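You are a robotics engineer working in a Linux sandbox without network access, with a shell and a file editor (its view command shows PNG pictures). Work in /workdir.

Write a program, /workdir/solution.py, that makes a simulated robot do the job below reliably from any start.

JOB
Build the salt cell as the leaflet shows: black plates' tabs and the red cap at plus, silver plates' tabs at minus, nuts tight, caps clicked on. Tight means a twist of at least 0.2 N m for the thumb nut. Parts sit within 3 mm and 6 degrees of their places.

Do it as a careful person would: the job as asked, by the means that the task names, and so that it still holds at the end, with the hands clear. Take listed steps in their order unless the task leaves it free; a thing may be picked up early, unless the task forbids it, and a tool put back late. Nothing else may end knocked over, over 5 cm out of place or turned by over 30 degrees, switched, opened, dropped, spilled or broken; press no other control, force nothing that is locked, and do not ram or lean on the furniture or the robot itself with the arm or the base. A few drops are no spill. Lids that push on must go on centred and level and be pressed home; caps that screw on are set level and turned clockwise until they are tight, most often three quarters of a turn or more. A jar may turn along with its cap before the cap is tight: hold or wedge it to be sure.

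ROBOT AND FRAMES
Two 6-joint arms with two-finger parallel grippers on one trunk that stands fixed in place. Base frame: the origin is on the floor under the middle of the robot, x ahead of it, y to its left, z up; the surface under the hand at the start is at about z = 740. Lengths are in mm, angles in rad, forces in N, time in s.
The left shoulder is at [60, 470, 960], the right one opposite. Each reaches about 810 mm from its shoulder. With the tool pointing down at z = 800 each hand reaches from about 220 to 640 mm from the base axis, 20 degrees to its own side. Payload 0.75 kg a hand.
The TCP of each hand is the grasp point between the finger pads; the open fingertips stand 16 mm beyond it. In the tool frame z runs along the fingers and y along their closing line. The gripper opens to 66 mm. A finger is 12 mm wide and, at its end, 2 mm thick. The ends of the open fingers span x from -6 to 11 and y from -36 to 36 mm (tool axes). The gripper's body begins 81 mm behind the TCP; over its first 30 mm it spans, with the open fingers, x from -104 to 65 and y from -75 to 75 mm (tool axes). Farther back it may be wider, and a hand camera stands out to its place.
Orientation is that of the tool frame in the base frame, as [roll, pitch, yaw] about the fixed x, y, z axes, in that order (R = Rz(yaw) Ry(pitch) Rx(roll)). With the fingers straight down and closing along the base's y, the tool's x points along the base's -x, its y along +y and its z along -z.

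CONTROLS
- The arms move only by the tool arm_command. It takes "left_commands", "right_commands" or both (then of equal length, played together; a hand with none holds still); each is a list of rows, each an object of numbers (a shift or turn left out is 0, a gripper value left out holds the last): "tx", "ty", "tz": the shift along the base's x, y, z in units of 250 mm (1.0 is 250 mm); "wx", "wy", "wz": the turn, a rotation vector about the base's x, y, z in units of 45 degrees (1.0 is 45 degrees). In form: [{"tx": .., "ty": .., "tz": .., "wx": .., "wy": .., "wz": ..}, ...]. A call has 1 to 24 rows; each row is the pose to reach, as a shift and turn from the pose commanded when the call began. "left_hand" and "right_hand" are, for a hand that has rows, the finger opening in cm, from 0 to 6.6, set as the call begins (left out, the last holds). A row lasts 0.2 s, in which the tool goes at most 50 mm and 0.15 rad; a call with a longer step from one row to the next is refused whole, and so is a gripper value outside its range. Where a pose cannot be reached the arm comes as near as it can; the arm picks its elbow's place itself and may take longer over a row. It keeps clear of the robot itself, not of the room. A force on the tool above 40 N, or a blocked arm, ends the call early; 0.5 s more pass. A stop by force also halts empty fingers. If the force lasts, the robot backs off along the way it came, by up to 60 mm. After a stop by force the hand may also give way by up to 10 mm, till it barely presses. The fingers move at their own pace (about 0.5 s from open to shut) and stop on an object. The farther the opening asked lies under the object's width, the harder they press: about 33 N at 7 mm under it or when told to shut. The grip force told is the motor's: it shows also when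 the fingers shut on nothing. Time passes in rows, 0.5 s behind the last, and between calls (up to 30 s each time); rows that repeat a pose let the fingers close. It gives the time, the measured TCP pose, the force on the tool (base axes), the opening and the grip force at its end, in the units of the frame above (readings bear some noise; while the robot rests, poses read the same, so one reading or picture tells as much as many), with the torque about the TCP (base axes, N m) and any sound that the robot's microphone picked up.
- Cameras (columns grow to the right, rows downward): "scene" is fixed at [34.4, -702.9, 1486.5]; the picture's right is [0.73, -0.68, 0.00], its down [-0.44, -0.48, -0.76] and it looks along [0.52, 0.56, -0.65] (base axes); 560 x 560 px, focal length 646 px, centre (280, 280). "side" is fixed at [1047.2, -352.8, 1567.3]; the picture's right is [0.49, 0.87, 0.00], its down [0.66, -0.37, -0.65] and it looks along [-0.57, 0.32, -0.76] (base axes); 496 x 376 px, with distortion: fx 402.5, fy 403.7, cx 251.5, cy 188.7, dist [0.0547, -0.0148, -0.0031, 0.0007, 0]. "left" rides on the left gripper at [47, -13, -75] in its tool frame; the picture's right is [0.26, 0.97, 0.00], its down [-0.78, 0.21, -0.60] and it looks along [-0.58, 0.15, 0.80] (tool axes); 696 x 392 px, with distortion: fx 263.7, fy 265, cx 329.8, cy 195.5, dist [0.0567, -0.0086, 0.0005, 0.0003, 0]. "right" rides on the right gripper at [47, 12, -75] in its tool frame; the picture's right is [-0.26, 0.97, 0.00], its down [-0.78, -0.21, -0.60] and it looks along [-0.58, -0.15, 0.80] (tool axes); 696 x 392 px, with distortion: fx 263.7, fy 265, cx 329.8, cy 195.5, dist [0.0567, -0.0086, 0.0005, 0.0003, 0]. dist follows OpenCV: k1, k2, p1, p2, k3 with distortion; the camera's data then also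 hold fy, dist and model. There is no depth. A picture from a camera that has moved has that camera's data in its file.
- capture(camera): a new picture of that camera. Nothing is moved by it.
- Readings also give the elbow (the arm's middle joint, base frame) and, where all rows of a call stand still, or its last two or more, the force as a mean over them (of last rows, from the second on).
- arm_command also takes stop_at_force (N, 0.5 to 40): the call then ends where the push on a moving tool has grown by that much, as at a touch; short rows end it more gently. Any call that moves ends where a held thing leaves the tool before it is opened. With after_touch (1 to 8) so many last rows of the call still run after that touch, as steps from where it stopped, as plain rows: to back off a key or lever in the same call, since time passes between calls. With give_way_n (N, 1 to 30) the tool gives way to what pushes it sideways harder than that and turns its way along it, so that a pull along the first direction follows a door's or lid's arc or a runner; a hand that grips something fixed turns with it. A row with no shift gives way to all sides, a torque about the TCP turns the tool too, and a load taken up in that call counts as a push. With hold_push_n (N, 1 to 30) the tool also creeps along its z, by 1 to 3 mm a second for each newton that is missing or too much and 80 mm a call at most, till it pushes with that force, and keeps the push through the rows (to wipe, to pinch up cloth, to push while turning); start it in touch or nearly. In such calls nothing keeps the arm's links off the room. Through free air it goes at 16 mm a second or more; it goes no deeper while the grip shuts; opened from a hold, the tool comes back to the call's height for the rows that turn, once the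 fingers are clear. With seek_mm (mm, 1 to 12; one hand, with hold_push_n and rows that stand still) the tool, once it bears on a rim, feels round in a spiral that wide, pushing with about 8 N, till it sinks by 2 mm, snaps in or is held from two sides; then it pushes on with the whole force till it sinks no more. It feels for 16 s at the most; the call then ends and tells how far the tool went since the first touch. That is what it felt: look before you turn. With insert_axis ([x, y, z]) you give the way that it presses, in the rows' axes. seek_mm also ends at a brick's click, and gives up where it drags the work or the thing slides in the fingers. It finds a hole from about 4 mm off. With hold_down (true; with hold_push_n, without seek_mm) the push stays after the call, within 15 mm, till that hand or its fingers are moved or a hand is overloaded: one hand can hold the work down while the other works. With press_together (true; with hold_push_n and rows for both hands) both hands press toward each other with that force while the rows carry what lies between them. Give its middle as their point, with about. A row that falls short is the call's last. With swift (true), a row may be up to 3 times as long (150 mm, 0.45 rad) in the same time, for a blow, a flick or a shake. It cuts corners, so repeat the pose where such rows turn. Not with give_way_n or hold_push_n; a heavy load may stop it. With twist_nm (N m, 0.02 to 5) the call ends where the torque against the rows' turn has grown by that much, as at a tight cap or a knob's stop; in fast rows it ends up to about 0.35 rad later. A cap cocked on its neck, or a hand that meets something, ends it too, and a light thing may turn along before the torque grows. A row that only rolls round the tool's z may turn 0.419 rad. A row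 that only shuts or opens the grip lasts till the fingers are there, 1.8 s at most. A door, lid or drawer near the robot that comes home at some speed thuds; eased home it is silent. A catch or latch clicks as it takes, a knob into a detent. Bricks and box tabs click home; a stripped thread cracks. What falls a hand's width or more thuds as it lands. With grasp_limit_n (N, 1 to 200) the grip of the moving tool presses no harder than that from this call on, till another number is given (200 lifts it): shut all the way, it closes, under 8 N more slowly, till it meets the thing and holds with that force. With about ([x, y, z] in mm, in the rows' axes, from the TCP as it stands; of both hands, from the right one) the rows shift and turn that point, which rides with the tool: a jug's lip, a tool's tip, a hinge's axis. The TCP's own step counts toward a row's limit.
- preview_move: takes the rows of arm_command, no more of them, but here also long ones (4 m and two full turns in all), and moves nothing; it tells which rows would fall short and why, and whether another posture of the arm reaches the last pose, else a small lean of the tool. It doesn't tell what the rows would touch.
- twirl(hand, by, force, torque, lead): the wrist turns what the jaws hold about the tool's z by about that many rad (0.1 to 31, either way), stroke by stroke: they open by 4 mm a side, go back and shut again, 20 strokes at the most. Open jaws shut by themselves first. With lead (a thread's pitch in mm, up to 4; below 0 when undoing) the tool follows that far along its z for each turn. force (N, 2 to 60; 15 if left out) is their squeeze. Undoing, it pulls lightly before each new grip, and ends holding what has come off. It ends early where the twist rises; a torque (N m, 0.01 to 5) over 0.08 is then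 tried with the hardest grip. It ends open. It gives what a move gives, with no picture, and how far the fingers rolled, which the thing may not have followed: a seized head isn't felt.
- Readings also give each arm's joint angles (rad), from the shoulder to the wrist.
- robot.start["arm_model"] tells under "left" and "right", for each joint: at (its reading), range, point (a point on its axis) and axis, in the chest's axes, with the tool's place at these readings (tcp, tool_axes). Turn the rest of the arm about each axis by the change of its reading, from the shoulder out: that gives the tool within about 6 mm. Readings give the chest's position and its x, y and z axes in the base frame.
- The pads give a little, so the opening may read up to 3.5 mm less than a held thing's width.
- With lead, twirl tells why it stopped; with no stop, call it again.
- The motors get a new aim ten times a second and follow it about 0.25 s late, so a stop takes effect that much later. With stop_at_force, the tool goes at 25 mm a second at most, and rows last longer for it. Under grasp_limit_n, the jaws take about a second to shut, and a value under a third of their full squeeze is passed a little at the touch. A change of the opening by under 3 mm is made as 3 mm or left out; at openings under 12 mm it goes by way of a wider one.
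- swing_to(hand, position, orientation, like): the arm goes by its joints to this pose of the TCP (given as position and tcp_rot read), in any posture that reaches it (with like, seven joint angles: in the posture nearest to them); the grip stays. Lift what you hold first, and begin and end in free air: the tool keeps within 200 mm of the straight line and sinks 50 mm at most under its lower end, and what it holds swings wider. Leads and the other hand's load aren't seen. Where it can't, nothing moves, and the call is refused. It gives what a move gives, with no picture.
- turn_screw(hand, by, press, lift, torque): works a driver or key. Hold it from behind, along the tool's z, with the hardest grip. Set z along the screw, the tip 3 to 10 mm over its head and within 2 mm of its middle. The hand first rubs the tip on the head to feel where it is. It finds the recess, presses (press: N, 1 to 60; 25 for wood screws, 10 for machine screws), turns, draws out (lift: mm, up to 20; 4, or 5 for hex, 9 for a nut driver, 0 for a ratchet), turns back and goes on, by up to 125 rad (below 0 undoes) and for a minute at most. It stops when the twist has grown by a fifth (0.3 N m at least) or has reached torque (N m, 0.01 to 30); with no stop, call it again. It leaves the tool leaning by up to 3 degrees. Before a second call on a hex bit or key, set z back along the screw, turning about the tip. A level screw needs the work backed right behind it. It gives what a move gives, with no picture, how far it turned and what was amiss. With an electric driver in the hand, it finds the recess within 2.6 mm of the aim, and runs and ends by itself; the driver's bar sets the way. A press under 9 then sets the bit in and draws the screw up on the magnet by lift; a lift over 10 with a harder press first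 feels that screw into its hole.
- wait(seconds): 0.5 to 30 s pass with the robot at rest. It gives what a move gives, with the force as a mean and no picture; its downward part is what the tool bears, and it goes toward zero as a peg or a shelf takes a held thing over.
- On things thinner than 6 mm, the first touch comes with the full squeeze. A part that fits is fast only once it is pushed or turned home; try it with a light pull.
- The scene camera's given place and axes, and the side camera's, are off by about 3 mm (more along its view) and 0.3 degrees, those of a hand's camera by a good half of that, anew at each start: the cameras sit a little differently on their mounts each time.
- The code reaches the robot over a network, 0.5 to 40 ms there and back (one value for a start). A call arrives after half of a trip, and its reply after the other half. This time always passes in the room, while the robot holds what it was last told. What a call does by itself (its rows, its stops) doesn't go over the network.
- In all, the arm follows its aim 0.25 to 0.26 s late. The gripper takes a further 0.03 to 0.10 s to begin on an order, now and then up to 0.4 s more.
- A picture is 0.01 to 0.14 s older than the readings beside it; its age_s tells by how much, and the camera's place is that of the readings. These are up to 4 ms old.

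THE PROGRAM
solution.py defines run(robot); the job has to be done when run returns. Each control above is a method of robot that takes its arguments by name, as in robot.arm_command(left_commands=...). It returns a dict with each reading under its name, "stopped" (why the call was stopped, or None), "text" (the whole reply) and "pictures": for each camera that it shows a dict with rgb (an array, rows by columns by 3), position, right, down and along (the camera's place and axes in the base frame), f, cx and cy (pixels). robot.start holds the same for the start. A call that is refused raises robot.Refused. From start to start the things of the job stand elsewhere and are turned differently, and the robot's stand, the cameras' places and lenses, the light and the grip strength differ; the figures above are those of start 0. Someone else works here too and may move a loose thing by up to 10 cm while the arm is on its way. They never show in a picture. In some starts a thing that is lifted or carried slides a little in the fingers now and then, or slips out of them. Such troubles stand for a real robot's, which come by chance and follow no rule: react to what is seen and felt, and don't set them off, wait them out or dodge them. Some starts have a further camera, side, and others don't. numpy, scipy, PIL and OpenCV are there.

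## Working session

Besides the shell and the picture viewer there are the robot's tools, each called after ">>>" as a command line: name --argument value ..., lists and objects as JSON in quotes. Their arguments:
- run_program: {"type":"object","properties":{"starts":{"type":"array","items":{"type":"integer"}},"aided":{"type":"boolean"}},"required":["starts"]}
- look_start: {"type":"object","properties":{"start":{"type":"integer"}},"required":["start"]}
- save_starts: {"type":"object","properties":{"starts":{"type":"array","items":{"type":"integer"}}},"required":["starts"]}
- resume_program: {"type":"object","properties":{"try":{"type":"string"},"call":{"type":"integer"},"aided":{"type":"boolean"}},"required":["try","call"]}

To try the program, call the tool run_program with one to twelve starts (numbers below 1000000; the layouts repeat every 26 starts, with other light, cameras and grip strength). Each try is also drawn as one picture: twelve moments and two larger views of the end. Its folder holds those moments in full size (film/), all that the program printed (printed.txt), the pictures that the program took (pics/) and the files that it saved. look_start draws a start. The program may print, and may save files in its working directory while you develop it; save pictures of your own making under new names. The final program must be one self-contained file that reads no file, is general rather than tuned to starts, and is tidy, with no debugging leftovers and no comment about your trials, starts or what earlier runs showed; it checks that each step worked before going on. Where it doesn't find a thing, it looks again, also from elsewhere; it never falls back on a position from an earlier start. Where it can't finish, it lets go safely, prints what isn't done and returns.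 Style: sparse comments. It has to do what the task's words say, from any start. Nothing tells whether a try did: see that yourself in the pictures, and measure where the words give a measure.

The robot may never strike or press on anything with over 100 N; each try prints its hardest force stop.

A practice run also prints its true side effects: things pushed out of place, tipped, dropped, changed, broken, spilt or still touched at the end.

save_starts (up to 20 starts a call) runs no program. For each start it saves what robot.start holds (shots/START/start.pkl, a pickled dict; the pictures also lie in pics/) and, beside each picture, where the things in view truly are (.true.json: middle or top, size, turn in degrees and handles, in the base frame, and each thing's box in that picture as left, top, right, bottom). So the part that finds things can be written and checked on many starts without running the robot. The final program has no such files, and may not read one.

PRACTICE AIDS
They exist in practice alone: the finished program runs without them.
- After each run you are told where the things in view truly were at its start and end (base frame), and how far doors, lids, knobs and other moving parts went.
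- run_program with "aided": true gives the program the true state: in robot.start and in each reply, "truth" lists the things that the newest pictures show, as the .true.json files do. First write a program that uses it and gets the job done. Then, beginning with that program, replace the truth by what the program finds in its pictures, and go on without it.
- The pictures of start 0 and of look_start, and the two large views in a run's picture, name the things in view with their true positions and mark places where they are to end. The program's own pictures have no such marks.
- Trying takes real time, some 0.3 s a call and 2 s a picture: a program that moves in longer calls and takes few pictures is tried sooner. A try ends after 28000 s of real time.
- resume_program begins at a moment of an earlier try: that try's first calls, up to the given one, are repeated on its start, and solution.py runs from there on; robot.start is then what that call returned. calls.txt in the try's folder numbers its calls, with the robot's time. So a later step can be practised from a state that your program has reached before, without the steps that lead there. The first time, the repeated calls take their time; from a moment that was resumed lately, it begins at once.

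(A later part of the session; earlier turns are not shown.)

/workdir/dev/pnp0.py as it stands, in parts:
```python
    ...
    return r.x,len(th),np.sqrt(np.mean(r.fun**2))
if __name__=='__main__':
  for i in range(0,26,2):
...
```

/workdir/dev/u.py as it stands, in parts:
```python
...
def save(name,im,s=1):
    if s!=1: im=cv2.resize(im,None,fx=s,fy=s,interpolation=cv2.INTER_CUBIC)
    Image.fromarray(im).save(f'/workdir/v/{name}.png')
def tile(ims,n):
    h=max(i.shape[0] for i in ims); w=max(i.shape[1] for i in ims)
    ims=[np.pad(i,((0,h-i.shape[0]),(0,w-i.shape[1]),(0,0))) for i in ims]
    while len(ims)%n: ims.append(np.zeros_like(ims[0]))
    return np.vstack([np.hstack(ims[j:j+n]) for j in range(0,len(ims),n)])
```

```bash
cd /workdir/dev; cat > xlib.py <<'E'
import numpy as np, pickle, time
from scipy.spatial.transform import Rotation as Rot
np.set_printoptions(precision=2,suppress=True,linewidth=170)
LOG=[]
SH={'left':np.array([60.,470,960]),'right':np.array([60.,-470,960])}
SG={'left':np.array([-1,1,1,-1,1,-1.]),'right':np.ones(6)}
LU=np.hypot(59.55,300);AU=np.arctan2(59.55,300);LF=300.;LH=199.8
def rx(a): c,s=np.cos(a),np.sin(a);return np.array([[1,0,0],[0,c,-s],[0,s,c]])
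def ry(a): c,s=np.cos(a),np.sin(a);return np.array([[c,0,s],[0,1,0],[-s,0,c]])
def rz(a): c,s=np.cos(a),np.sin(a);return np.array([[c,-s,0],[s,c,0],[0,0,1]])
def fk(h,q):
    R=rz(q[0])@ry(q[1]);p=SH[h]+R@[59.55,0,300];R=R@ry(q[2]);p=p+R[:,2]*LF
    R=R@rz(q[3])@ry(q[4])@rz(q[5]);return p+R[:,2]*LH,R
def ik(h,p,R):
    w=p-R[:,2]*LH-SH[h];d=np.linalg.norm(w)
    c=(d*d-LU*LU-LF*LF)/(2*LU*LF)
    if c>1: return None
    e=np.arccos(c);q0=np.arctan2(w[1],w[0])
    q1=np.arctan2(np.hypot(w[0],w[1]),w[2])-np.arctan2(LF*np.sin(e),LU+LF*c)-AU;q2=e+AU
    M=(rz(q0)@ry(q1+q2)).T@R
    return np.array([q0,q1,q2,np.arctan2(M[1,2],M[0,2]),np.arccos(M[2,2]),np.arctan2(M[2,1],-M[2,0])])
def tool(az,tilt,roll=0):
    return rz(np.radians(az))@ry(np.pi-np.radians(tilt))@rz(np.radians(roll))
def pose(r,h): return np.array(r[h+'_position']),Rot.from_euler('xyz',r[h+'_tcp_rot']).as_matrix()
class Bot:
    def __init__(s,robot):
        s.rb=robot;s.r=robot.start;s.cmd={h:pose(s.r,h) for h in SH}
    def q(s,h): return ik(h,*pose(s.r,h))
    def rows(s,h,poses,hand=None,tag='',**kw):
        p0,R0=s.cmd[h]
        rows=[dict(zip(('tx','ty','tz','wx','wy','wz'),map(float,np.r_[(p-p0)/250,Rot.from_matrix(R@R0.T).as_rotvec()/(np.pi/4)]))) for p,R in poses]
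        a={h+'_commands':rows}
        if hand is not None: a[h+'_hand']=hand
        s.r=r=s.rb.arm_command(**a,**kw)
        s.cmd[h]=poses[-1]
        if r['stopped']:
            print('STOP',r['stopped']); s.cmd[h]=pose(r,h)
        for k in r:
            if 'reach' in k or 'sound' in k or 'heard' in k: print(k,r[k])
        LOG.append(dict(kind='move',h=h,cmd=poses[-1],r={k:v for k,v in r.items() if k!='truth'},tag=tag))
        return r
    def go(s,h,p,R=None,hand=None,extra=0,step=40,joint=False,**kw):
        p0,R0=s.cmd[h];R=R0 if R is None else R;p=np.array(p,float)
        w=Rot.from_matrix(R@R0.T).as_rotvec()
        n=int(max(1,np.ceil(np.linalg.norm(p-p0)/step),np.ceil(np.linalg.norm(w)/.13)))
        if joint:
            a,b=ik(h,p0,R0),ik(h,p,R); n=int(max(n*1.2,np.abs(a-b).max()/.1,1))
            P=[fk(h,a+(b-a)*(i+1)/n) for i in range(n)]
        else: P=[(p0+(p-p0)*(i+1)/n,Rot.from_rotvec(w*(i+1)/n).as_matrix()@R0) for i in range(n)]
        P+=[P[-1]]*extra
        for i in range(0,len(P),24): r=s.rows(h,P[i:i+24],hand,**kw)
        return r
    def cap(s,c,tag=''):
        r=s.rb.capture(camera=c);LOG.append(dict(kind='cap',h=c,pic=r['pictures'][c],truth=r.get('truth'),r={k:v for k,v in s.r.items() if k not in('truth','pictures')},cmd=dict(s.cmd),tag=tag));return r['pictures'][c]
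def dump(): pickle.dump(LOG,open('log.pkl','wb'))
E
cat > e2.py <<'E'
def run(robot):
    b=Bot(robot);h='right'
    b.go('left',[330,400,1000],tool(0,0),joint=True)
    c=np.array([550,-240,900.])
    b.go(h,c,tool(30,30),joint=True,extra=1)
    q0=ik(h,*b.cmd[h])
    seq=np.r_[np.arange(1,13),np.arange(11,-13,-1),np.arange(-11,1)]
    amp=np.array([.004,.002,.002,.008,.004,.008])
    for k in seq:
        b.rows(h,[fk(h,q0+amp*k)],tag='ramp')
    for i in range(4):
        b.r=robot.wait(seconds=1.5); LOG.append(dict(kind='move',h=h,cmd=b.cmd[h],r=b.r,tag='wait'))
    rng=np.random.default_rng(0)
    for i in range(24):
        b.rows(h,[fk(h,q0+amp*rng.uniform(-7,7,6))]*(1+i%2),tag='rand')
    for i in range(16):
        q=q0+amp*rng.uniform(-3,3,6)
        n=8 if i<8 else 14
        b.rows(h,[fk(h,q+amp*5*(1-k/n)*(-1)**k) for k in range(n+1)],tag='dither')
    b.go(h,[550,-240,920],tool(30,30),hand=6.6)
    for p,az,t,ro in [([550,-240,880],30,30,0),([550,-160,870],30,35,0),([550,-200,870],90,40,0),([550,-240,900],60,0,0),([520,-240,900],0,0,0),([500,-150,880],0,20,0),
                   ([550,-80,900],45,45,0),([560,-120,900],20,30,0),([550,-200,900],90,30,180),([550,-120,900],90,35,180),([550,-60,900],80,45,180),([550,-240,880],70,25,180),([550,-240,900],100,15,90)]:
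        q=ik(h,np.array(p,float),tool(az,t,ro)); print(p,q)
        if q is None or np.abs(q).max()>3 or q[2]<.5: continue
        b.go(h,p,tool(az,t,ro),joint=True,extra=1); b.cap(h,'cell'); b.cap('scene','cell')
    dump()
E
cat xlib.py e2.py > ../solution.py
```

```text
(no output)
```

>>> run_program --starts '[7]' --aided true

```text
start 7: the program ran to its end; ended at 152 s after 134 calls; force stops 0; side effects: none; picture: runs/005_start7/film.png
truly, at the start (base frame, mm): anode plate middle [590.0, 226.0, 755.0], turned -174.0 degrees; spacer ring middle [375.0, -15.0, 744.0], turned 43.0 degrees; spacer ring middle [580.0, -507.0, 744.0], turned 58.0 degrees; cathode plate middle [695.0, -354.0, 755.0], turned -169.0 degrees; spacer ring middle [477.0, 100.0, 744.0], turned 4.0 degrees; spacer ring middle [434.0, -501.0, 744.0], turned 39.0 degrees; anode plate middle [598.0, 147.0, 755.0], turned -174.0 degrees; spacer ring middle [379.0, 215.0, 744.0], turned 123.0 degrees; spacer ring middle [349.0, -106.0, 744.0], turned 163.0 degrees; cathode plate middle [711.0, -432.0, 755.0], turned -169.0 degrees; spacer ring middle [359.0, 90.0, 744.0], turned -49.0 degrees; spacer ring middle [440.0, -187.0, 744.0], turned -49.0 degrees; anode plate middle [607.0, 67.0, 755.0], turned -174.0 degrees; clamp bar middle [716.0, -513.0, 758.0], turned 11.0 degrees; thumb nut middle [343.0, -215.0, 747.0], turned -107.0 degrees; thumb nut middle [399.0, -336.0, 747.0], turned -29.0 degrees
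truly, at the end (base frame, mm): anode plate middle [590.0, 226.0, 755.0], turned -174.0 degrees; spacer ring middle [375.0, -15.0, 744.0], turned 43.0 degrees; spacer ring middle [580.0, -507.0, 744.0], turned 58.0 degrees; cathode plate middle [695.0, -354.0, 755.0], turned -169.0 degrees; spacer ring middle [477.0, 100.0, 744.0], turned 4.0 degrees; spacer ring middle [434.0, -501.0, 744.0], turned 39.0 degrees; anode plate middle [598.0, 147.0, 755.0], turned -174.0 degrees; spacer ring middle [379.0, 215.0, 744.0], turned 123.0 degrees; spacer ring middle [349.0, -106.0, 744.0], turned 163.0 degrees; cathode plate middle [711.0, -432.0, 755.0], turned -169.0 degrees; spacer ring middle [359.0, 90.0, 744.0], turned -49.0 degrees; spacer ring middle [440.0, -187.0, 744.0], turned -49.0 degrees; anode plate middle [607.0, 67.0, 755.0], turned -174.0 degrees; clamp bar middle [716.0, -513.0, 758.0], turned 11.0 degrees; thumb nut middle [343.0, -215.0, 747.0], turned -107.0 degrees; thumb nut middle [399.0, -336.0, 747.0], turned -29.0 degrees
[550, -240, 880] [ 0.42  0.45  1.66  0.1   0.52 -0.18]
[550, -160, 870] [ 0.57  0.55  1.56 -0.07  0.43  0.1 ]
[550, -200, 870] [ 0.28  0.7   1.31  0.79  1.06 -1.67]
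[550, -240, 900] [ 0.44  0.73  0.99  0.    1.42 -0.61]
[520, -240, 900] [ 0.46  0.62  1.19 -0.    1.34  0.46]
[500, -150, 880] [ 0.71  0.57  1.38 -0.28  0.94  0.85]
[550, -80, 900] [ 0.64  0.6   1.44  0.31  0.34 -0.4 ]
[560, -120, 900] [ 0.66  0.65  1.23 -0.22  0.77  0.43]
[550, -200, 900] [0.33 0.66 1.2  0.54 1.15 1.71]
[550, -120, 900] [0.45 0.77 1.03 0.61 1.12 1.81]
[550, -60, 900] [0.53 0.78 1.1  0.79 0.86 1.86]
[550, -240, 880] [0.32 0.56 1.42 0.43 0.92 2.01]
[550, -240, 900] [0.34 0.69 1.09 0.27 1.33 0.11]
```

```bash
cd /workdir/dev; cat > an2.py <<'E'
from u import *
from xlib import *
np.set_printoptions(precision=1,suppress=True,linewidth=170)
L=pickle.load(open('/workdir/runs/005_start7/log.pkl','rb'))
h='right';q0=None;prev=None
for l in L:
    if l['kind']=='move' and l['tag'] in('ramp','wait','rand','dither'):
        qc=ik(h,*l['cmd']);q=ik(h,*pose(l['r'],h))
        if q0 is None:q0=qc;prev=q
        print(l['tag'][:3],l['r']['t'],(qc-q0)*1e3,(q-qc)*1e3,(q-prev)*1e3,pose(l['r'],h)[0]-l['cmd'][0]);prev=q
ims=[l['pic']['rgb'] for l in L if l['kind']=='cap' and l['h']=='right']
save('a',tile(ims[:12],3),.9)
E
python3 an2.py | sed 's/  */ /g'
```

```text
ram 5.8 [0. 0. 0. 0. 0. 0.] [-10.5 -14.1 -0.8 35.5 11. -39.8] [0. 0. 0. 0. 0. 0.] [ 0.2 -1.6 7.2]
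ram 6.6 [4. 2. 2. 8. 4. 8.] [ -8.7 -13.5 -1.2 28.5 8.4 -31.6] [ 5.8 2.6 1.6 1. 1.4 16.2] [ 0.6 -1.3 7.2]
ram 7.4 [ 8. 4. 4. 16. 8. 16.] [-12. -13.4 -2.1 46.7 10.5 -48.4] [ 0.7 2.1 1.1 26.2 6.1 -8.8] [ 0.6 -0.9 7.6]
ram 8.4 [12. 6. 6. 24. 12. 24.] [ -9.4 -11.6 -2.2 36.6 11.5 -36.4] [ 6.6 3.7 1.9 -2.1 5. 20. ] [ 0.2 -0.7 6.5]
ram 9.3 [16. 8. 8. 32. 16. 32.] [-10.9 -12.5 -4.4 39. 8.7 -42. ] [ 2.4 1.2 -0.2 10.4 1.2 2.4] [ 1.6 -0.7 8. ]
ram 10.0 [20. 10. 10. 40. 20. 40.] [-11.1 -12.1 -3.4 31.9 10.3 -36.3] [ 3.8 2.3 2.9 0.9 5.6 13.7] [ 1.4 -1.6 7.3]
ram 10.8 [24. 12. 12. 48. 24. 48.] [-10. -12.9 0.3 29.8 7.5 -34.7] [5.1 1.2 5.8 5.9 1.1 9.6] [ 0.7 -1.6 6.6]
ram 11.5 [28. 14. 14. 56. 28. 56.] [ -9. -12.4 -0.7 30.4 9.2 -34.8] [5. 2.5 1. 8.7 5.7 7.8] [ 0.4 -1. 6.6]
ram 12.2 [32. 16. 16. 64. 32. 64.] [ -9.1 -14.6 1.7 26.8 4.7 -33.1] [ 3.9 -0.2 4.3 4.4 -0.4 9.8] [ 0.9 -1.4 7.2]
ram 13.0 [36. 18. 18. 72. 36. 72.] [-12.2 -15.2 1. 36.7 2.6 -42.1] [ 0.8 1.4 1.3 17.9 1.8 -1.1] [ 1.9 -1.5 8.2]
ram 13.7 [40. 20. 20. 80. 40. 80.] [ -9.2 -11.5 -0.9 30.6 8. -31. ] [ 7. 5.8 0.1 1.8 9.4 19.2] [ 0.8 -0.8 6.3]
ram 14.7 [44. 22. 22. 88. 44. 88.] [-10.1 -12.6 -1.4 35.8 6.7 -38.2] [ 3.1 0.9 1.5 13.3 2.7 0.8] [ 1.3 -0.5 7.3]
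ram 15.4 [40. 20. 20. 80. 40. 80.] [ -7.1 -10.3 1.6 43.3 9.3 -41.9] [ -1. 0.3 1. -0.5 -1.4 -11.7] [-1.3 1.1 5. ]
ram 16.1 [36. 18. 18. 72. 36. 72.] [ -4.8 -8.6 4.5 34. 9.3 -31.9] [ -1.7 -0.3 0.9 -17.3 -4. 2. ] [-2.5 0.6 2.9]
ram 16.9 [32. 16. 16. 64. 32. 64.] [ -5.8 -6.2 6.1 37.5 12.2 -29.5] [-5. 0.4 -0.4 -4.5 -1.1 -5.6] [-3.5 -0. 0.8]
ram 17.6 [28. 14. 14. 56. 28. 56.] [ -6.9 -3.7 7.2 41.5 17. -39.2] [ -5.1 0.5 -0.9 -3.9 0.9 -17.7] [-4.8 -0.6 -1.2]
ram 18.6 [24. 12. 12. 48. 24. 48.] [ -7.3 -2.2 9.6 40.8 14.4 -33.4] [-4.4 -0.5 0.4 -8.7 -6.6 -2.2] [-5. -1.1 -2.7]
ram 19.3 [20. 10. 10. 40. 20. 40.] [ -3.7 -0.4 12.1 29.9 15. -24.1] [ -0.4 -0.3 0.5 -18.9 -3.4 1.3] [-6.4 -1. -4.8]
ram 20.0 [16. 8. 8. 32. 16. 32.] [ -4.8 2. 9. 35.7 20.2 -32.2] [ -5.1 0.5 -5.1 -2.3 1.1 -16.1] [-6.5 -0.9 -5.5]
ram 20.8 [12. 6. 6. 24. 12. 24.] [ -5.6 4.2 9.8 35.3 14.3 -31.3] [-4.8 0.2 -1.1 -8.4 -9.9 -7.1] [-5.6 -1.2 -6.5]
ram 21.5 [ 8. 4. 4. 16. 8. 16.] [ -4.2 6.6 9.3 36.9 16. -35.7] [ -2.7 0.4 -2.5 -6.4 -2.3 -12.4] [-6.3 -0.5 -7.8]
ram 22.2 [4. 2. 2. 8. 4. 8.] [ -5.1 8.6 10.1 42.7 16.3 -33.9] [-4.8 0. -1.2 -2.2 -3.7 -6.2] [-6.7 -0.5 -9.2]
ram 23.0 [0. 0. 0. 0. 0. 0.] [ -5.6 10.9 11.3 47.4 12.1 -40. ] [ -4.5 0.3 -0.8 -3.3 -8.2 -14.1] [ -6.5 -0.2 -10.5]
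ram 23.7 [-4. -2. -2. -8. -4. -8.] [ -4. 11.7 8.8 40.2 15.7 -36.2] [ -2.4 -1.3 -4.5 -15.2 -0.4 -4.2] [ -6.5 -0.1 -10.5]
ram 24.5 [ -8. -4. -4. -16. -8. -16.] [ -5.6 14.3 7.9 45.8 18.9 -43.4] [ -5.6 0.7 -2.8 -2.4 -0.8 -15.2] [ -6.8 -0.5 -11.9]
ram 25.2 [-12. -6. -6. -24. -12. -24.] [ -4.2 16. 9.3 43.7 18.7 -38.9] [ -2.6 -0.4 -0.7 -10.1 -4.2 -3.5] [ -7.4 -0.2 -13.4]
ram 26.0 [-16. -8. -8. -32. -16. -32.] [ -3.4 18.1 4.3 36.6 20.3 -39. ] [ -3.1 0.1 -7. -15.1 -2.3 -8.1] [ -6.2 -0. -13.1]
ram 26.8 [-20. -10. -10. -40. -20. -40.] [ -2.8 20.4 2.2 37.5 21.9 -33.8] [-3.4 0.2 -4.1 -7.1 -2.4 -2.8] [ -6.1 0.4 -13.8]
ram 27.5 [-24. -12. -12. -48. -24. -48.] [ -6.8 21.4 5.6 55.5 17.9 -55.7] [ -8. -1. 1.4 10. -8.1 -29.9] [ -6.2 0. -15.1]
ram 28.3 [-28. -14. -14. -56. -28. -56.] [ -2.6 22.7 5.7 37.6 21.2 -37.7] [ 0.3 -0.7 -2. -25.9 -0.6 10. ] [ -7.1 0.1 -16.4]
ram 29.0 [-32. -16. -16. -64. -32. -64.] [ -5.8 24.6 1.4 46.3 24.9 -40.3] [ -7.3 -0.1 -6.3 0.7 -0.3 -10.6] [ -6.1 -0.4 -16.3]
ram 29.7 [-36. -18. -18. -72. -36. -72.] [ -7.3 26. 3.9 55.2 19.3 -52.6] [ -5.4 -0.6 0.5 0.9 -9.6 -20.3] [ -5.9 -0.3 -17.5]
ram 30.5 [-40. -20. -20. -80. -40. -80.] [ -6.7 27.9 5.4 51.9 17. -45.4] [ -3.5 -0.1 -0.5 -11.3 -6.3 -0.7] [ -6. -0.4 -19. ]
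ram 31.4 [-44. -22. -22. -88. -44. -88.] [ -8.4 29.4 4.4 60.9 20.5 -57.3] [ -5.7 -0.4 -3. 1. -0.5 -19.9] [ -6.3 -0.5 -19.9]
ram 32.1 [-48. -24. -24. -96. -48. -96.] [ -4.8 28.9 3.2 51. 20.7 -45.5] [ -0.5 -2.6 -3.3 -17.9 -3.8 3.7] [ -6.2 0.4 -19.3]
ram 32.9 [ -52. -26. -26. -104. -52. -104.] [ -7.2 29.8 2.3 54.7 25.6 -51.9] [ -6.4 -1.1 -2.9 -4.3 0.8 -14.4] [ -6.3 -0.6 -20. ]
ram 33.7 [-48. -24. -24. -96. -48. -96.] [-10.3 26.5 -0.5 49.2 18.4 -49.2] [ 1. -1.2 -0.7 2.5 -3.2 10.7] [ -3.5 -2. -16.4]
ram 34.5 [-44. -22. -22. -88. -44. -88.] [-10.2 24.9 -3.5 43.1 14.2 -51.8] [ 4.1 0.4 -1. 2. -0.2 5.4] [ -1.8 -1.9 -13.9]
ram 35.2 [-40. -20. -20. -80. -40. -80.] [ -9.3 22.4 -5.8 40.4 20.8 -43. ] [ 4.9 -0.5 -0.3 5.2 10.6 16.8] [ -2.2 -1.7 -12.3]
ram 35.9 [-36. -18. -18. -72. -36. -72.] [-11.4 19.3 -6.6 44. 14.9 -54.6] [ 1.9 -1.1 1.2 11.6 -1.9 -3.6] [-0.6 -2. -9.6]
ram 36.7 [-32. -16. -16. -64. -32. -64.] [-11.6 17.4 -6.2 44.6 13.5 -53.4] [3.8 0. 2.4 8.7 2.6 9.2] [-0.4 -1.9 -8.4]
ram 37.4 [-28. -14. -14. -56. -28. -56.] [ -9.8 15.4 -6.6 41. 15.3 -44.4] [ 5.8 0.1 1.6 4.4 5.8 17. ] [-0.8 -1.3 -7.3]
ram 38.1 [-24. -12. -12. -48. -24. -48.] [-11.4 13.5 -9.2 45.1 15.1 -54.6] [ 2.4 0.1 -0.7 12. 3.9 -2.1] [ 0.3 -1.3 -5.2]
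ram 38.9 [-20. -10. -10. -40. -20. -40.] [-11.1 11.2 -7.4 43. 10.3 -50.4] [ 4.4 -0.3 3.8 6. -0.8 12.2] [ 0.7 -1.2 -4.1]
ram 39.6 [-16. -8. -8. -32. -16. -32.] [ -9.1 8.6 -5.7 38.8 9.5 -43.9] [ 6. -0.6 3.7 3.8 3.2 14.5] [ 0.2 -0.6 -3.2]
ram 40.4 [-12. -6. -6. -24. -12. -24.] [ -9.7 5.7 -6.5 30.7 10.5 -38.7] [ 3.4 -0.9 1.3 -0.1 5. 13.2] [ 0.8 -1.6 -1.5]
ram 41.2 [ -8. -4. -4. -16. -8. -16.] [-10.1 4.8 -9.7 32.5 16.2 -34.6] [ 3.6 1.1 -1.2 9.8 9.6 12.1] [ 0.8 -1.5 -0.3]
ram 41.9 [-4. -2. -2. -8. -4. -8.] [ -9.8 3.5 -6.8 31.4 12.4 -40.6] [4.3 0.7 4.9 6.9 0.2 2. ] [ 0.7 -1.5 -0.3]
wai 44.0 [-4. -2. -2. -8. -4. -8.] [ -9.5 1.8 -3.1 34.3 12.8 -42.9] [ 0.3 -1.8 3.7 2.9 0.4 -2.3] [-0.5 -1.5 -0.7]
wai 46.0 [-4. -2. -2. -8. -4. -8.] [ -8.7 1.7 -1.5 31.7 12. -40.1] [ 0.9 -0. 1.6 -2.6 -0.8 2.8] [-0.9 -1.5 -1.2]
wai 48.0 [-4. -2. -2. -8. -4. -8.] [ -8.6 2.1 -0.6 31.9 10.7 -40.2] [ 0.1 0.3 0.9 0.2 -1.3 -0.1] [-1. -1.5 -1.6]
wai 50.1 [-4. -2. -2. -8. -4. -8.] [ -8.7 2.4 -1. 32.9 13. -41.1] [-0.1 0.3 -0.5 1. 2.3 -0.9] [-1.3 -1.5 -1.8]
ran 50.8 [ 3.7 -8.4 -14.9 -62.1 13.5 38.2] [-12.5 9. 10.1 52.2 7.5 -53.2] [ 3.8 0.2 -1.8 -34.9 12. 34.1] [-3.9 -2.7 -8.9]
ran 51.7 [ 2. 4.4 -0.8 40.7 13.7 -63.7] [ -9.6 -4.1 -4.3 41.8 8.8 -44.2] [ 1.2 -0.2 -0.3 92.5 1.5 -92.9] [ 0.7 -0. 3.6]
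ran 52.5 [ 16. -15.1 4.4 -44.3 16.3 -3.4] [-11.8 16.1 -7.3 48.7 7.8 -47.3] [ 11.8 0.7 2.2 -78.2 1.7 57.3] [ 0.6 -0.6 -6.3]
ran 53.4 [-15.2 -4.2 -15.2 -50.1 5.6 8.5] [ -6.9 4.3 11.6 45.9 17.3 -47.8] [-26.3 -0.9 -0.7 -8.6 -1.4 11.3] [-6.7 -1.1 -7.9]
ran 54.1 [ 2.5 -5.3 11.9 45.9 6.4 8.9] [-11.5 4.7 -7. 31.1 10.9 -41.3] [13. -0.6 8.5 81.2 -5.5 6.8] [ 1.4 -2.1 -0.5]
ran 55.1 [ 6.6 -5.1 -12.2 16.8 -2.6 -29.3] [-11.3 6. 4.2 43.4 22.4 -40.1] [ 4.3 1.4 -12.9 -16.8 2.5 -36.8] [-4.2 -2.9 -6.4]
ran 55.8 [ -4.8 8.9 10.2 -23.9 0. -28. ] [ -6.9 -8.7 -9.8 50. 18.4 -47.7] [ -6.9 -0.7 8.3 -34.1 -1.3 -6.3] [-0.1 2.3 7. ]
ran 56.8 [ 1.3 -6.5 -5. 35.7 -19.3 5.8] [-10.9 6.6 7. 38.7 14.5 -39.9] [ 2.1 -0.2 1.7 48.4 -23.2 41.5] [-3.6 -3.1 -7. ]
ran 57.5 [-27.3 7.3 6. -37.2 17.1 -57.4] [ -6.7 -7.5 -4.2 49. 12.3 -38.6] [-24.4 -0.3 -0.2 -62.6 34.2 -62. ] [-0.8 2. 4.9]
ran 58.4 [-13.2 -11.8 -3.4 25.2 -19.1 -58.2] [-10.6 12. 4.4 41.2 22.6 -39.2] [ 10.2 0.5 -0.8 54.6 -25.9 -1.3] [-4.7 -2.9 -9.8]
ran 59.3 [ -9.3 -10.4 -13.5 1. -15.3 11.3] [-11.1 11. 5.3 46.8 14.7 -48.2] [ 3.3 0.3 -9.2 -18.6 -4.1 60.4] [-3.7 -2.4 -8.9]
ran 60.2 [-20.8 10.4 -5.8 -52.2 3.2 39.8] [ -5.5 -9.1 -2.9 43. 11.9 -44.3] [ -5.8 0.7 -0.5 -57. 15.7 32.4] [-1.1 1.6 5.1]
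ran 61.0 [ -7.3 10.7 -2. -16.4 2.7 47.5] [ -9.7 -9.6 -3.7 33.3 11.1 -36.8] [ 9.3 -0.2 3. 26.1 -1.3 15.1] [ 0.7 -1.2 5.8]
ran 61.9 [21.1 -3.1 5.2 -8.3 -2.4 24. ] [-10. 4.5 -7.5 37. 16.1 -35.4] [ 28.2 0.2 3.4 11.8 -0.1 -22. ] [ 0.1 -1.1 -0.8]
ran 62.6 [ -8.8 4.6 3.9 40.4 -25.6 17.6] [ -3. -4.6 -3.3 27.7 12.7 -36.6] [-22.9 -1.3 2.9 39.3 -26.6 -7.6] [-1.2 1.2 2.8]
ran 63.6 [ 19.9 11.1 -15.6 32.7 22.9 43.2] [-11.4 -9.6 7.2 38.5 11.8 -40.5] [20.3 1.5 -8.9 3.1 47.6 21.7] [-2.3 -2.7 2.1]
ran 64.3 [-23.7 11.2 8.9 28.1 -5.1 -38. ] [ -5.4 -10. -7.6 42.9 19.6 -42.2] [-37.5 -0.3 9.7 -0.2 -20.3 -82.9] [-0.8 2.1 6.9]
ran 65.2 [12.9 9.9 -8.5 -3.6 -7.2 40.3] [-10.5 -8.4 9.1 47.8 14.9 -53.3] [ 31.4 0.2 -0.9 -26.8 -6.8 67.1] [-4. -2. 0.4]
ran 66.0 [-29.7 4.5 1.2 -60.8 8.3 -62.2] [ -2.3 -2.6 -2.2 38.5 13.9 -26.8] [-34.4 0.4 -1.5 -66.5 14.5 -76. ] [-2.6 2.4 1.1]
ran 66.9 [ 10.4 -1.6 10. -56.6 15.1 -56.5] [ -9.7 3.6 -10.3 37.7 14.8 -39.4] [32.8 0.1 0.8 3.4 7.7 -7. ] [ 0.9 -0.4 0.6]
ran 67.7 [-12.7 -4. 11. -1. -17.5 -36.9] [ -3.6 5.7 -9. 26.6 22.2 -32.9] [-17.2 -0.2 2.3 44.5 -25.2 26.1] [-1.6 0.7 -1.7]
ran 68.6 [ 17.7 -9.7 -12.5 -31.7 0.8 -1.9] [ -8.8 12.6 6.6 37. 11.3 -38.2] [ 25.3 1.2 -8. -20.2 7.5 29.7] [ -3.8 -2.4 -10.1]
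ran 69.4 [ 13.3 -0.3 -7.9 -17.8 13.8 6.2] [ -5.3 1.4 3.8 32.1 6.4 -30.9] [-0.8 -1.8 1.7 9.1 8.1 15.4] [-2.3 -0.1 -2.4]
ran 70.4 [ 21.7 -5.7 -0.5 2.5 15.5 -47.7] [-10.5 7.1 -4.1 36. 10.5 -32.7] [ 3.2 0.3 -0.5 24.1 5.8 -55.7] [ 0. -1.5 -2.8]
dit 72.7 [-6.2 2.9 -7.5 7.5 -6. 7.8] [ -8. -1.3 2.7 40.4 8.1 -46.5] [-25.5 0.2 -0.1 9.4 -23.9 41.7] [-1.7 -0.5 -0.6]
dit 75.1 [-15.8 -3.6 -7.1 -0.7 -9.4 1.7] [ -8.5 5.8 1.2 45.2 13.1 -48.7] [-10. 0.5 -1.1 -3.4 1.6 -8.3] [-2.6 -0.5 -4.3]
dit 77.4 [ 6.7 -6.5 2.4 -29.1 -6.9 -11.4] [ -8.5 7.5 -2.4 40.6 13.6 -47.9] [ 22.4 -1.2 5.8 -33.1 3.1 -12.3] [-1.7 -0.7 -4.1]
dit 79.8 [ -4.3 3.7 1.3 -17.2 -9.5 9.4] [ -6.3 -2.8 -1.1 36.7 11.8 -36.9] [-8.7 -0.1 0.2 8.1 -4.5 31.8] [-1.5 0.2 1.1]
dit 82.1 [ 5.2 -1.9 -3.9 15.8 -8.4 -23.2] [ -7.9 3.8 1.2 39.7 14.9 -41.2] [ 7.8 1. -2.9 35.9 4.3 -37. ] [-2.7 -0.8 -3.4]
dit 84.4 [ 5.1 1.7 0. 14. 6.2 3.9] [ -7.5 0.3 -2.4 38.1 14.6 -38.4] [ 0.4 0.1 0.4 -3.4 14.3 29.9] [-1.5 -0.2 -0.2]
dit 86.8 [ 4.7 -5. -6.3 0.2 1.2 -24. ] [-10. 6.7 2.3 39.1 12.4 -40.3] [ -3. -0.4 -1.6 -12.8 -7.2 -29.7] [-2.3 -2. -5.2]
dit 89.1 [ -6.5 2.9 -1.3 -4.2 -11.3 -6.8] [ -8. -1.2 -0.9 42.1 14.4 -46.3] [ -9.1 0. 1.8 -1.4 -10.5 11.2] [-1.9 -0.2 0.1]
dit 92.7 [ -3.4 -6.9 3.8 -4.6 -15.8 5.1] [ -9.7 8.9 -2.5 47.2 14.3 -50. ] [ 1.3 0.3 3.5 4.7 -4.6 8.1] [-1.7 -0.7 -4.8]
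dit 96.2 [ 7.5 -0.9 -4.2 -23. 0.1 -22.6] [ -8.7 2.3 1. 37.2 14. -34.6] [ 12. -0.6 -4.5 -28.4 15.6 -12.4] [-2.2 -1.4 -2.6]
dit 99.7 [ -2.1 -0.8 3.5 -28.5 -4. 3.7] [ -9. 2.6 -2.6 33.5 15.4 -38.8] [-10. 0.5 4.1 -9.2 -2.7 22.2] [-1.3 -1.6 -1.6]
dit 103.3 [-11.7 -3.3 -7.2 2.8 -13.9 -13. ] [ -9.3 5. 2.1 38.1 14.2 -40.4] [ -9.8 -0.2 -6.1 36. -11.1 -18.4] [-2.5 -1.8 -4.5]
dit 106.8 [ 5. -2.3 3. 4.8 6. -25.9] [ -8.7 3.3 -3.3 38. 16.3 -39.8] [ 17.3 -0.7 4.7 1.8 22. -12.2] [-1.5 -0.8 -1.6]
dit 110.4 [-14.2 -7.2 2.4 -1.6 -4.1 -24.1] [ -7.7 8.4 -2.4 42.3 15.3 -49.9] [-18.2 0.3 0.4 -2. -11. -8.4] [-2.2 -0.1 -4.6]
dit 113.9 [ 0.2 -4.2 0.5 -9.9 -3.8 5.9] [ -8.6 5.6 -0.2 43. 14.1 -44.4] [13.5 0.2 0.2 -7.6 -1. 35.6] [-2.3 -0.7 -3.8]
dit 117.4 [-13.8 -1.1 -5.6 6.8 -4.3 15.5] [ -9.8 1.6 5.7 46.6 11.7 -44.9] [-15.1 -0.9 -0.2 20.3 -2.8 9. ] [-3.2 -1.3 -3.5]
```

View /workdir/v/a.png

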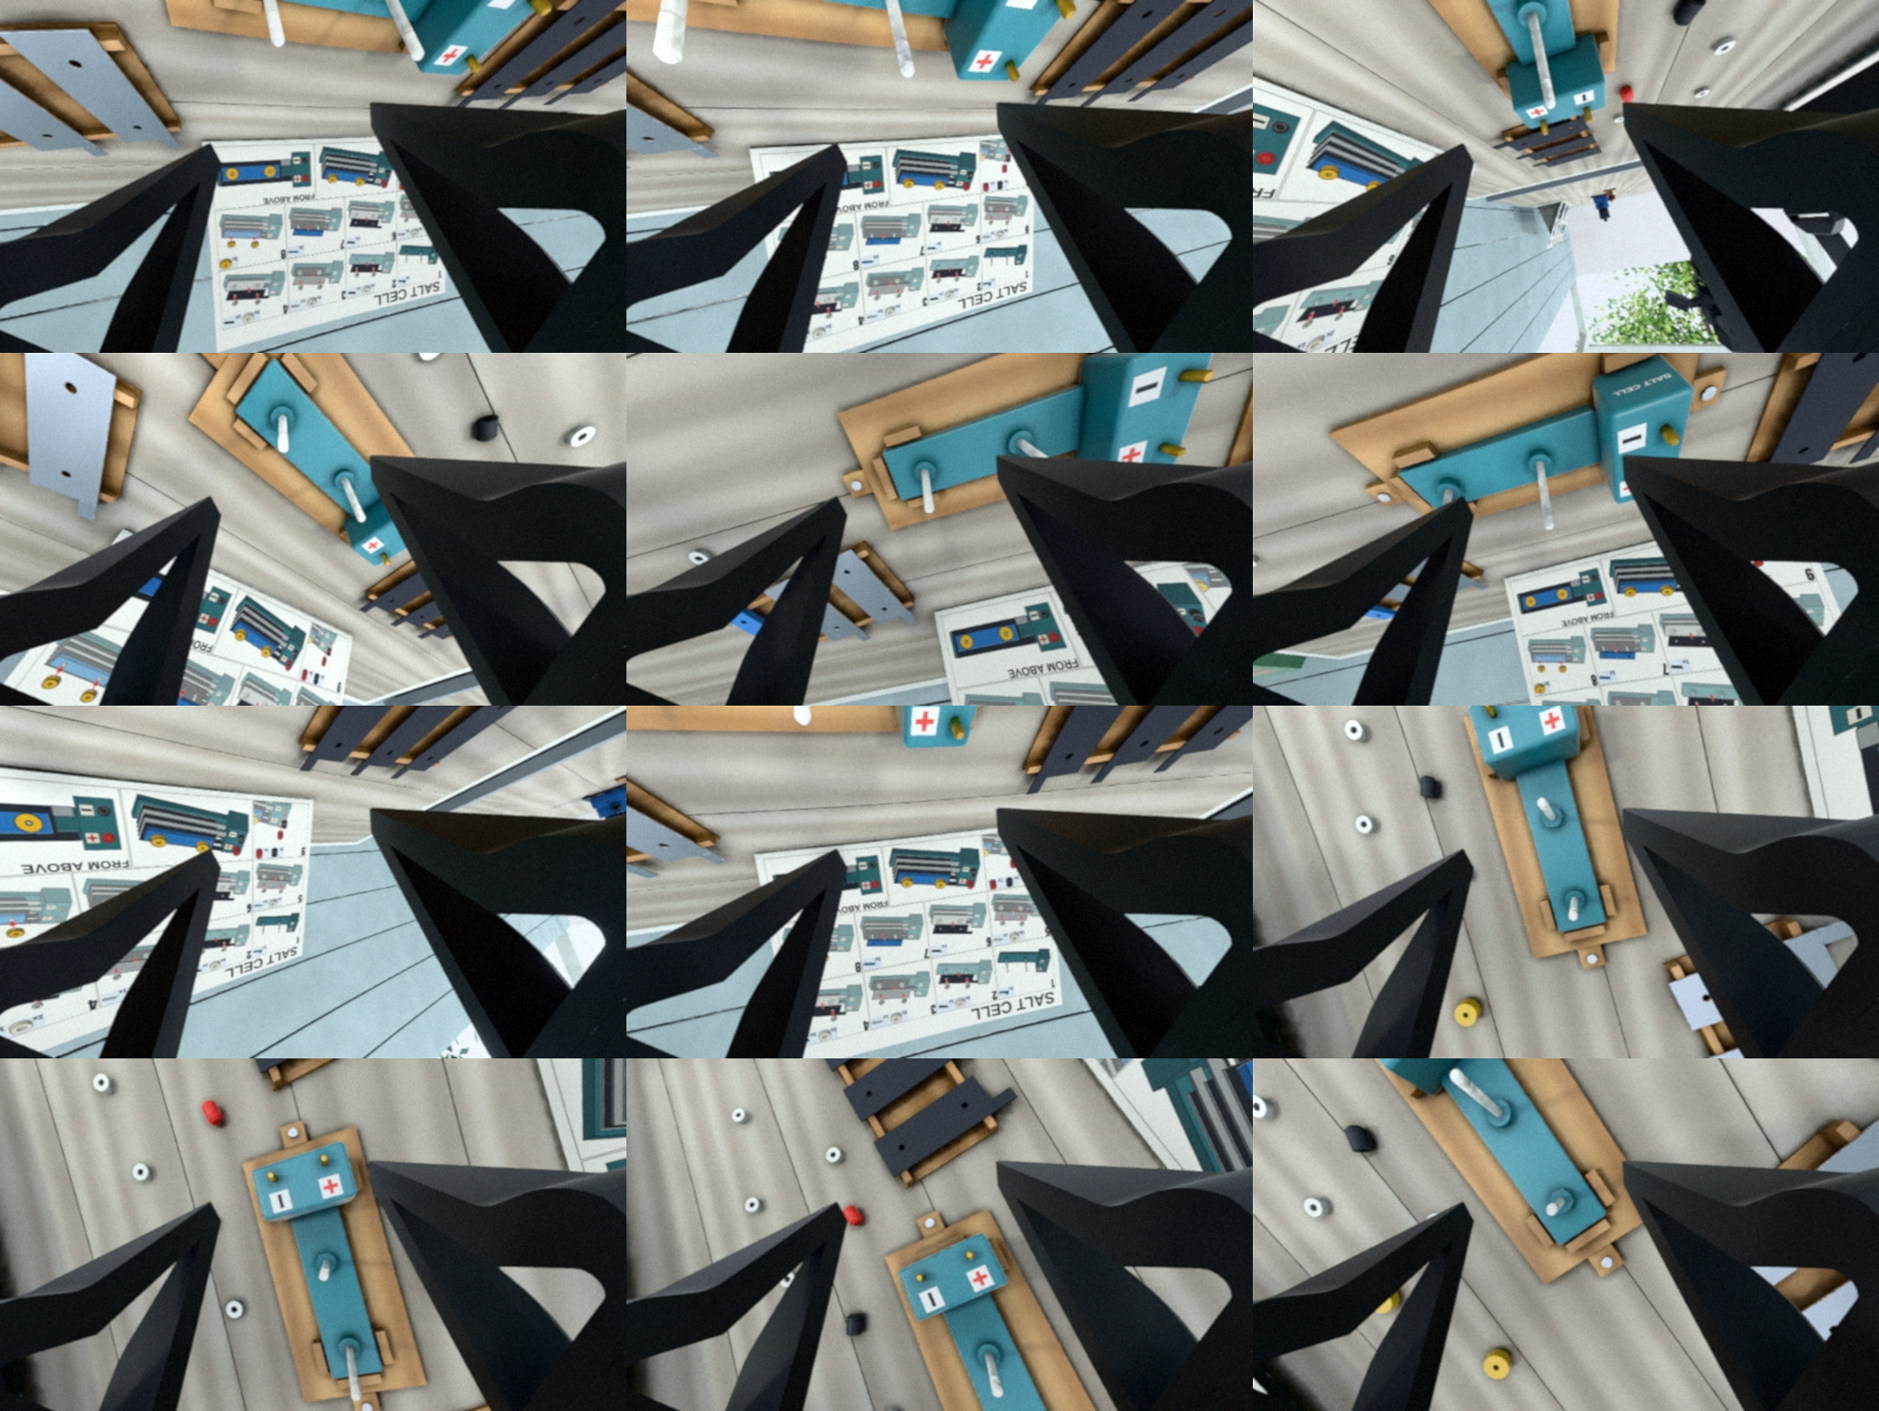

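```bash
cd /workdir/dev; cat > an3.py <<'E'
from u import *
L=pickle.load(open('/workdir/runs/005_start7/log.pkl','rb'))
P=[l['pic'] for l in L if l['kind']=='cap' and l['h']=='right']
def crop(im,x0,y0,x1,y1,s):
    c=cv2.resize(im[y0:y1,x0:x1],None,fx=s,fy=s,interpolation=cv2.INTER_CUBIC).copy()
    for x in range((x0+19)//20*20,x1,20): cv2.line(c,(int((x-x0+.5)*s),0),(int((x-x0+.5)*s),8),(255,0,255));cv2.putText(c,str(x),(int((x-x0)*s)-10,20),0,.35,(255,0,255))
    for y in range((y0+19)//20*20,y1,20): cv2.line(c,(0,int((y-y0+.5)*s)),(8,int((y-y0+.5)*s)),(255,0,255));cv2.putText(c,str(y),(10,int((y-y0)*s)+5),0,.35,(255,0,255))
    return c
if __name__=='__main__':
    save('a',np.hstack([crop(P[9]['rgb'],240,50,470,392,3),crop(P[8]['rgb'],220,0,450,342,3)]))
    save('b',np.vstack([crop(P[5]['rgb'],70,0,560,220,3),crop(P[4]['rgb'],200,0,690,220,3)]))
    print([l['r']['right_joint angles'] for l in L if l['tag']=='ramp'][:14])
E
python3 an3.py
```

```text
[[0.414, 0.403, 0.0, 1.632, 0.138, 0.593, -0.202], [0.419, 0.405, 0.0, 1.635, 0.14, 0.593, -0.187], [0.421, 0.407, 0.0, 1.637, 0.164, 0.599, -0.194], [0.426, 0.41, 0.0, 1.641, 0.164, 0.602, -0.176], [0.428, 0.41, 0.0, 1.641, 0.176, 0.602, -0.175], [0.433, 0.415, 0.0, 1.641, 0.176, 0.611, -0.161], [0.438, 0.415, 0.0, 1.648, 0.18, 0.611, -0.147], [0.442, 0.417, 0.0, 1.649, 0.192, 0.616, -0.143], [0.447, 0.419, 0.0, 1.651, 0.195, 0.618, -0.134], [0.449, 0.421, 0.0, 1.653, 0.211, 0.62, -0.131], [0.454, 0.426, 0.0, 1.653, 0.213, 0.628, -0.113], [0.459, 0.426, 0.0, 1.656, 0.225, 0.628, -0.11], [0.456, 0.426, 0.0, 1.656, 0.227, 0.63, -0.126], [0.456, 0.426, 0.0, 1.656, 0.209, 0.625, -0.122]]
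```

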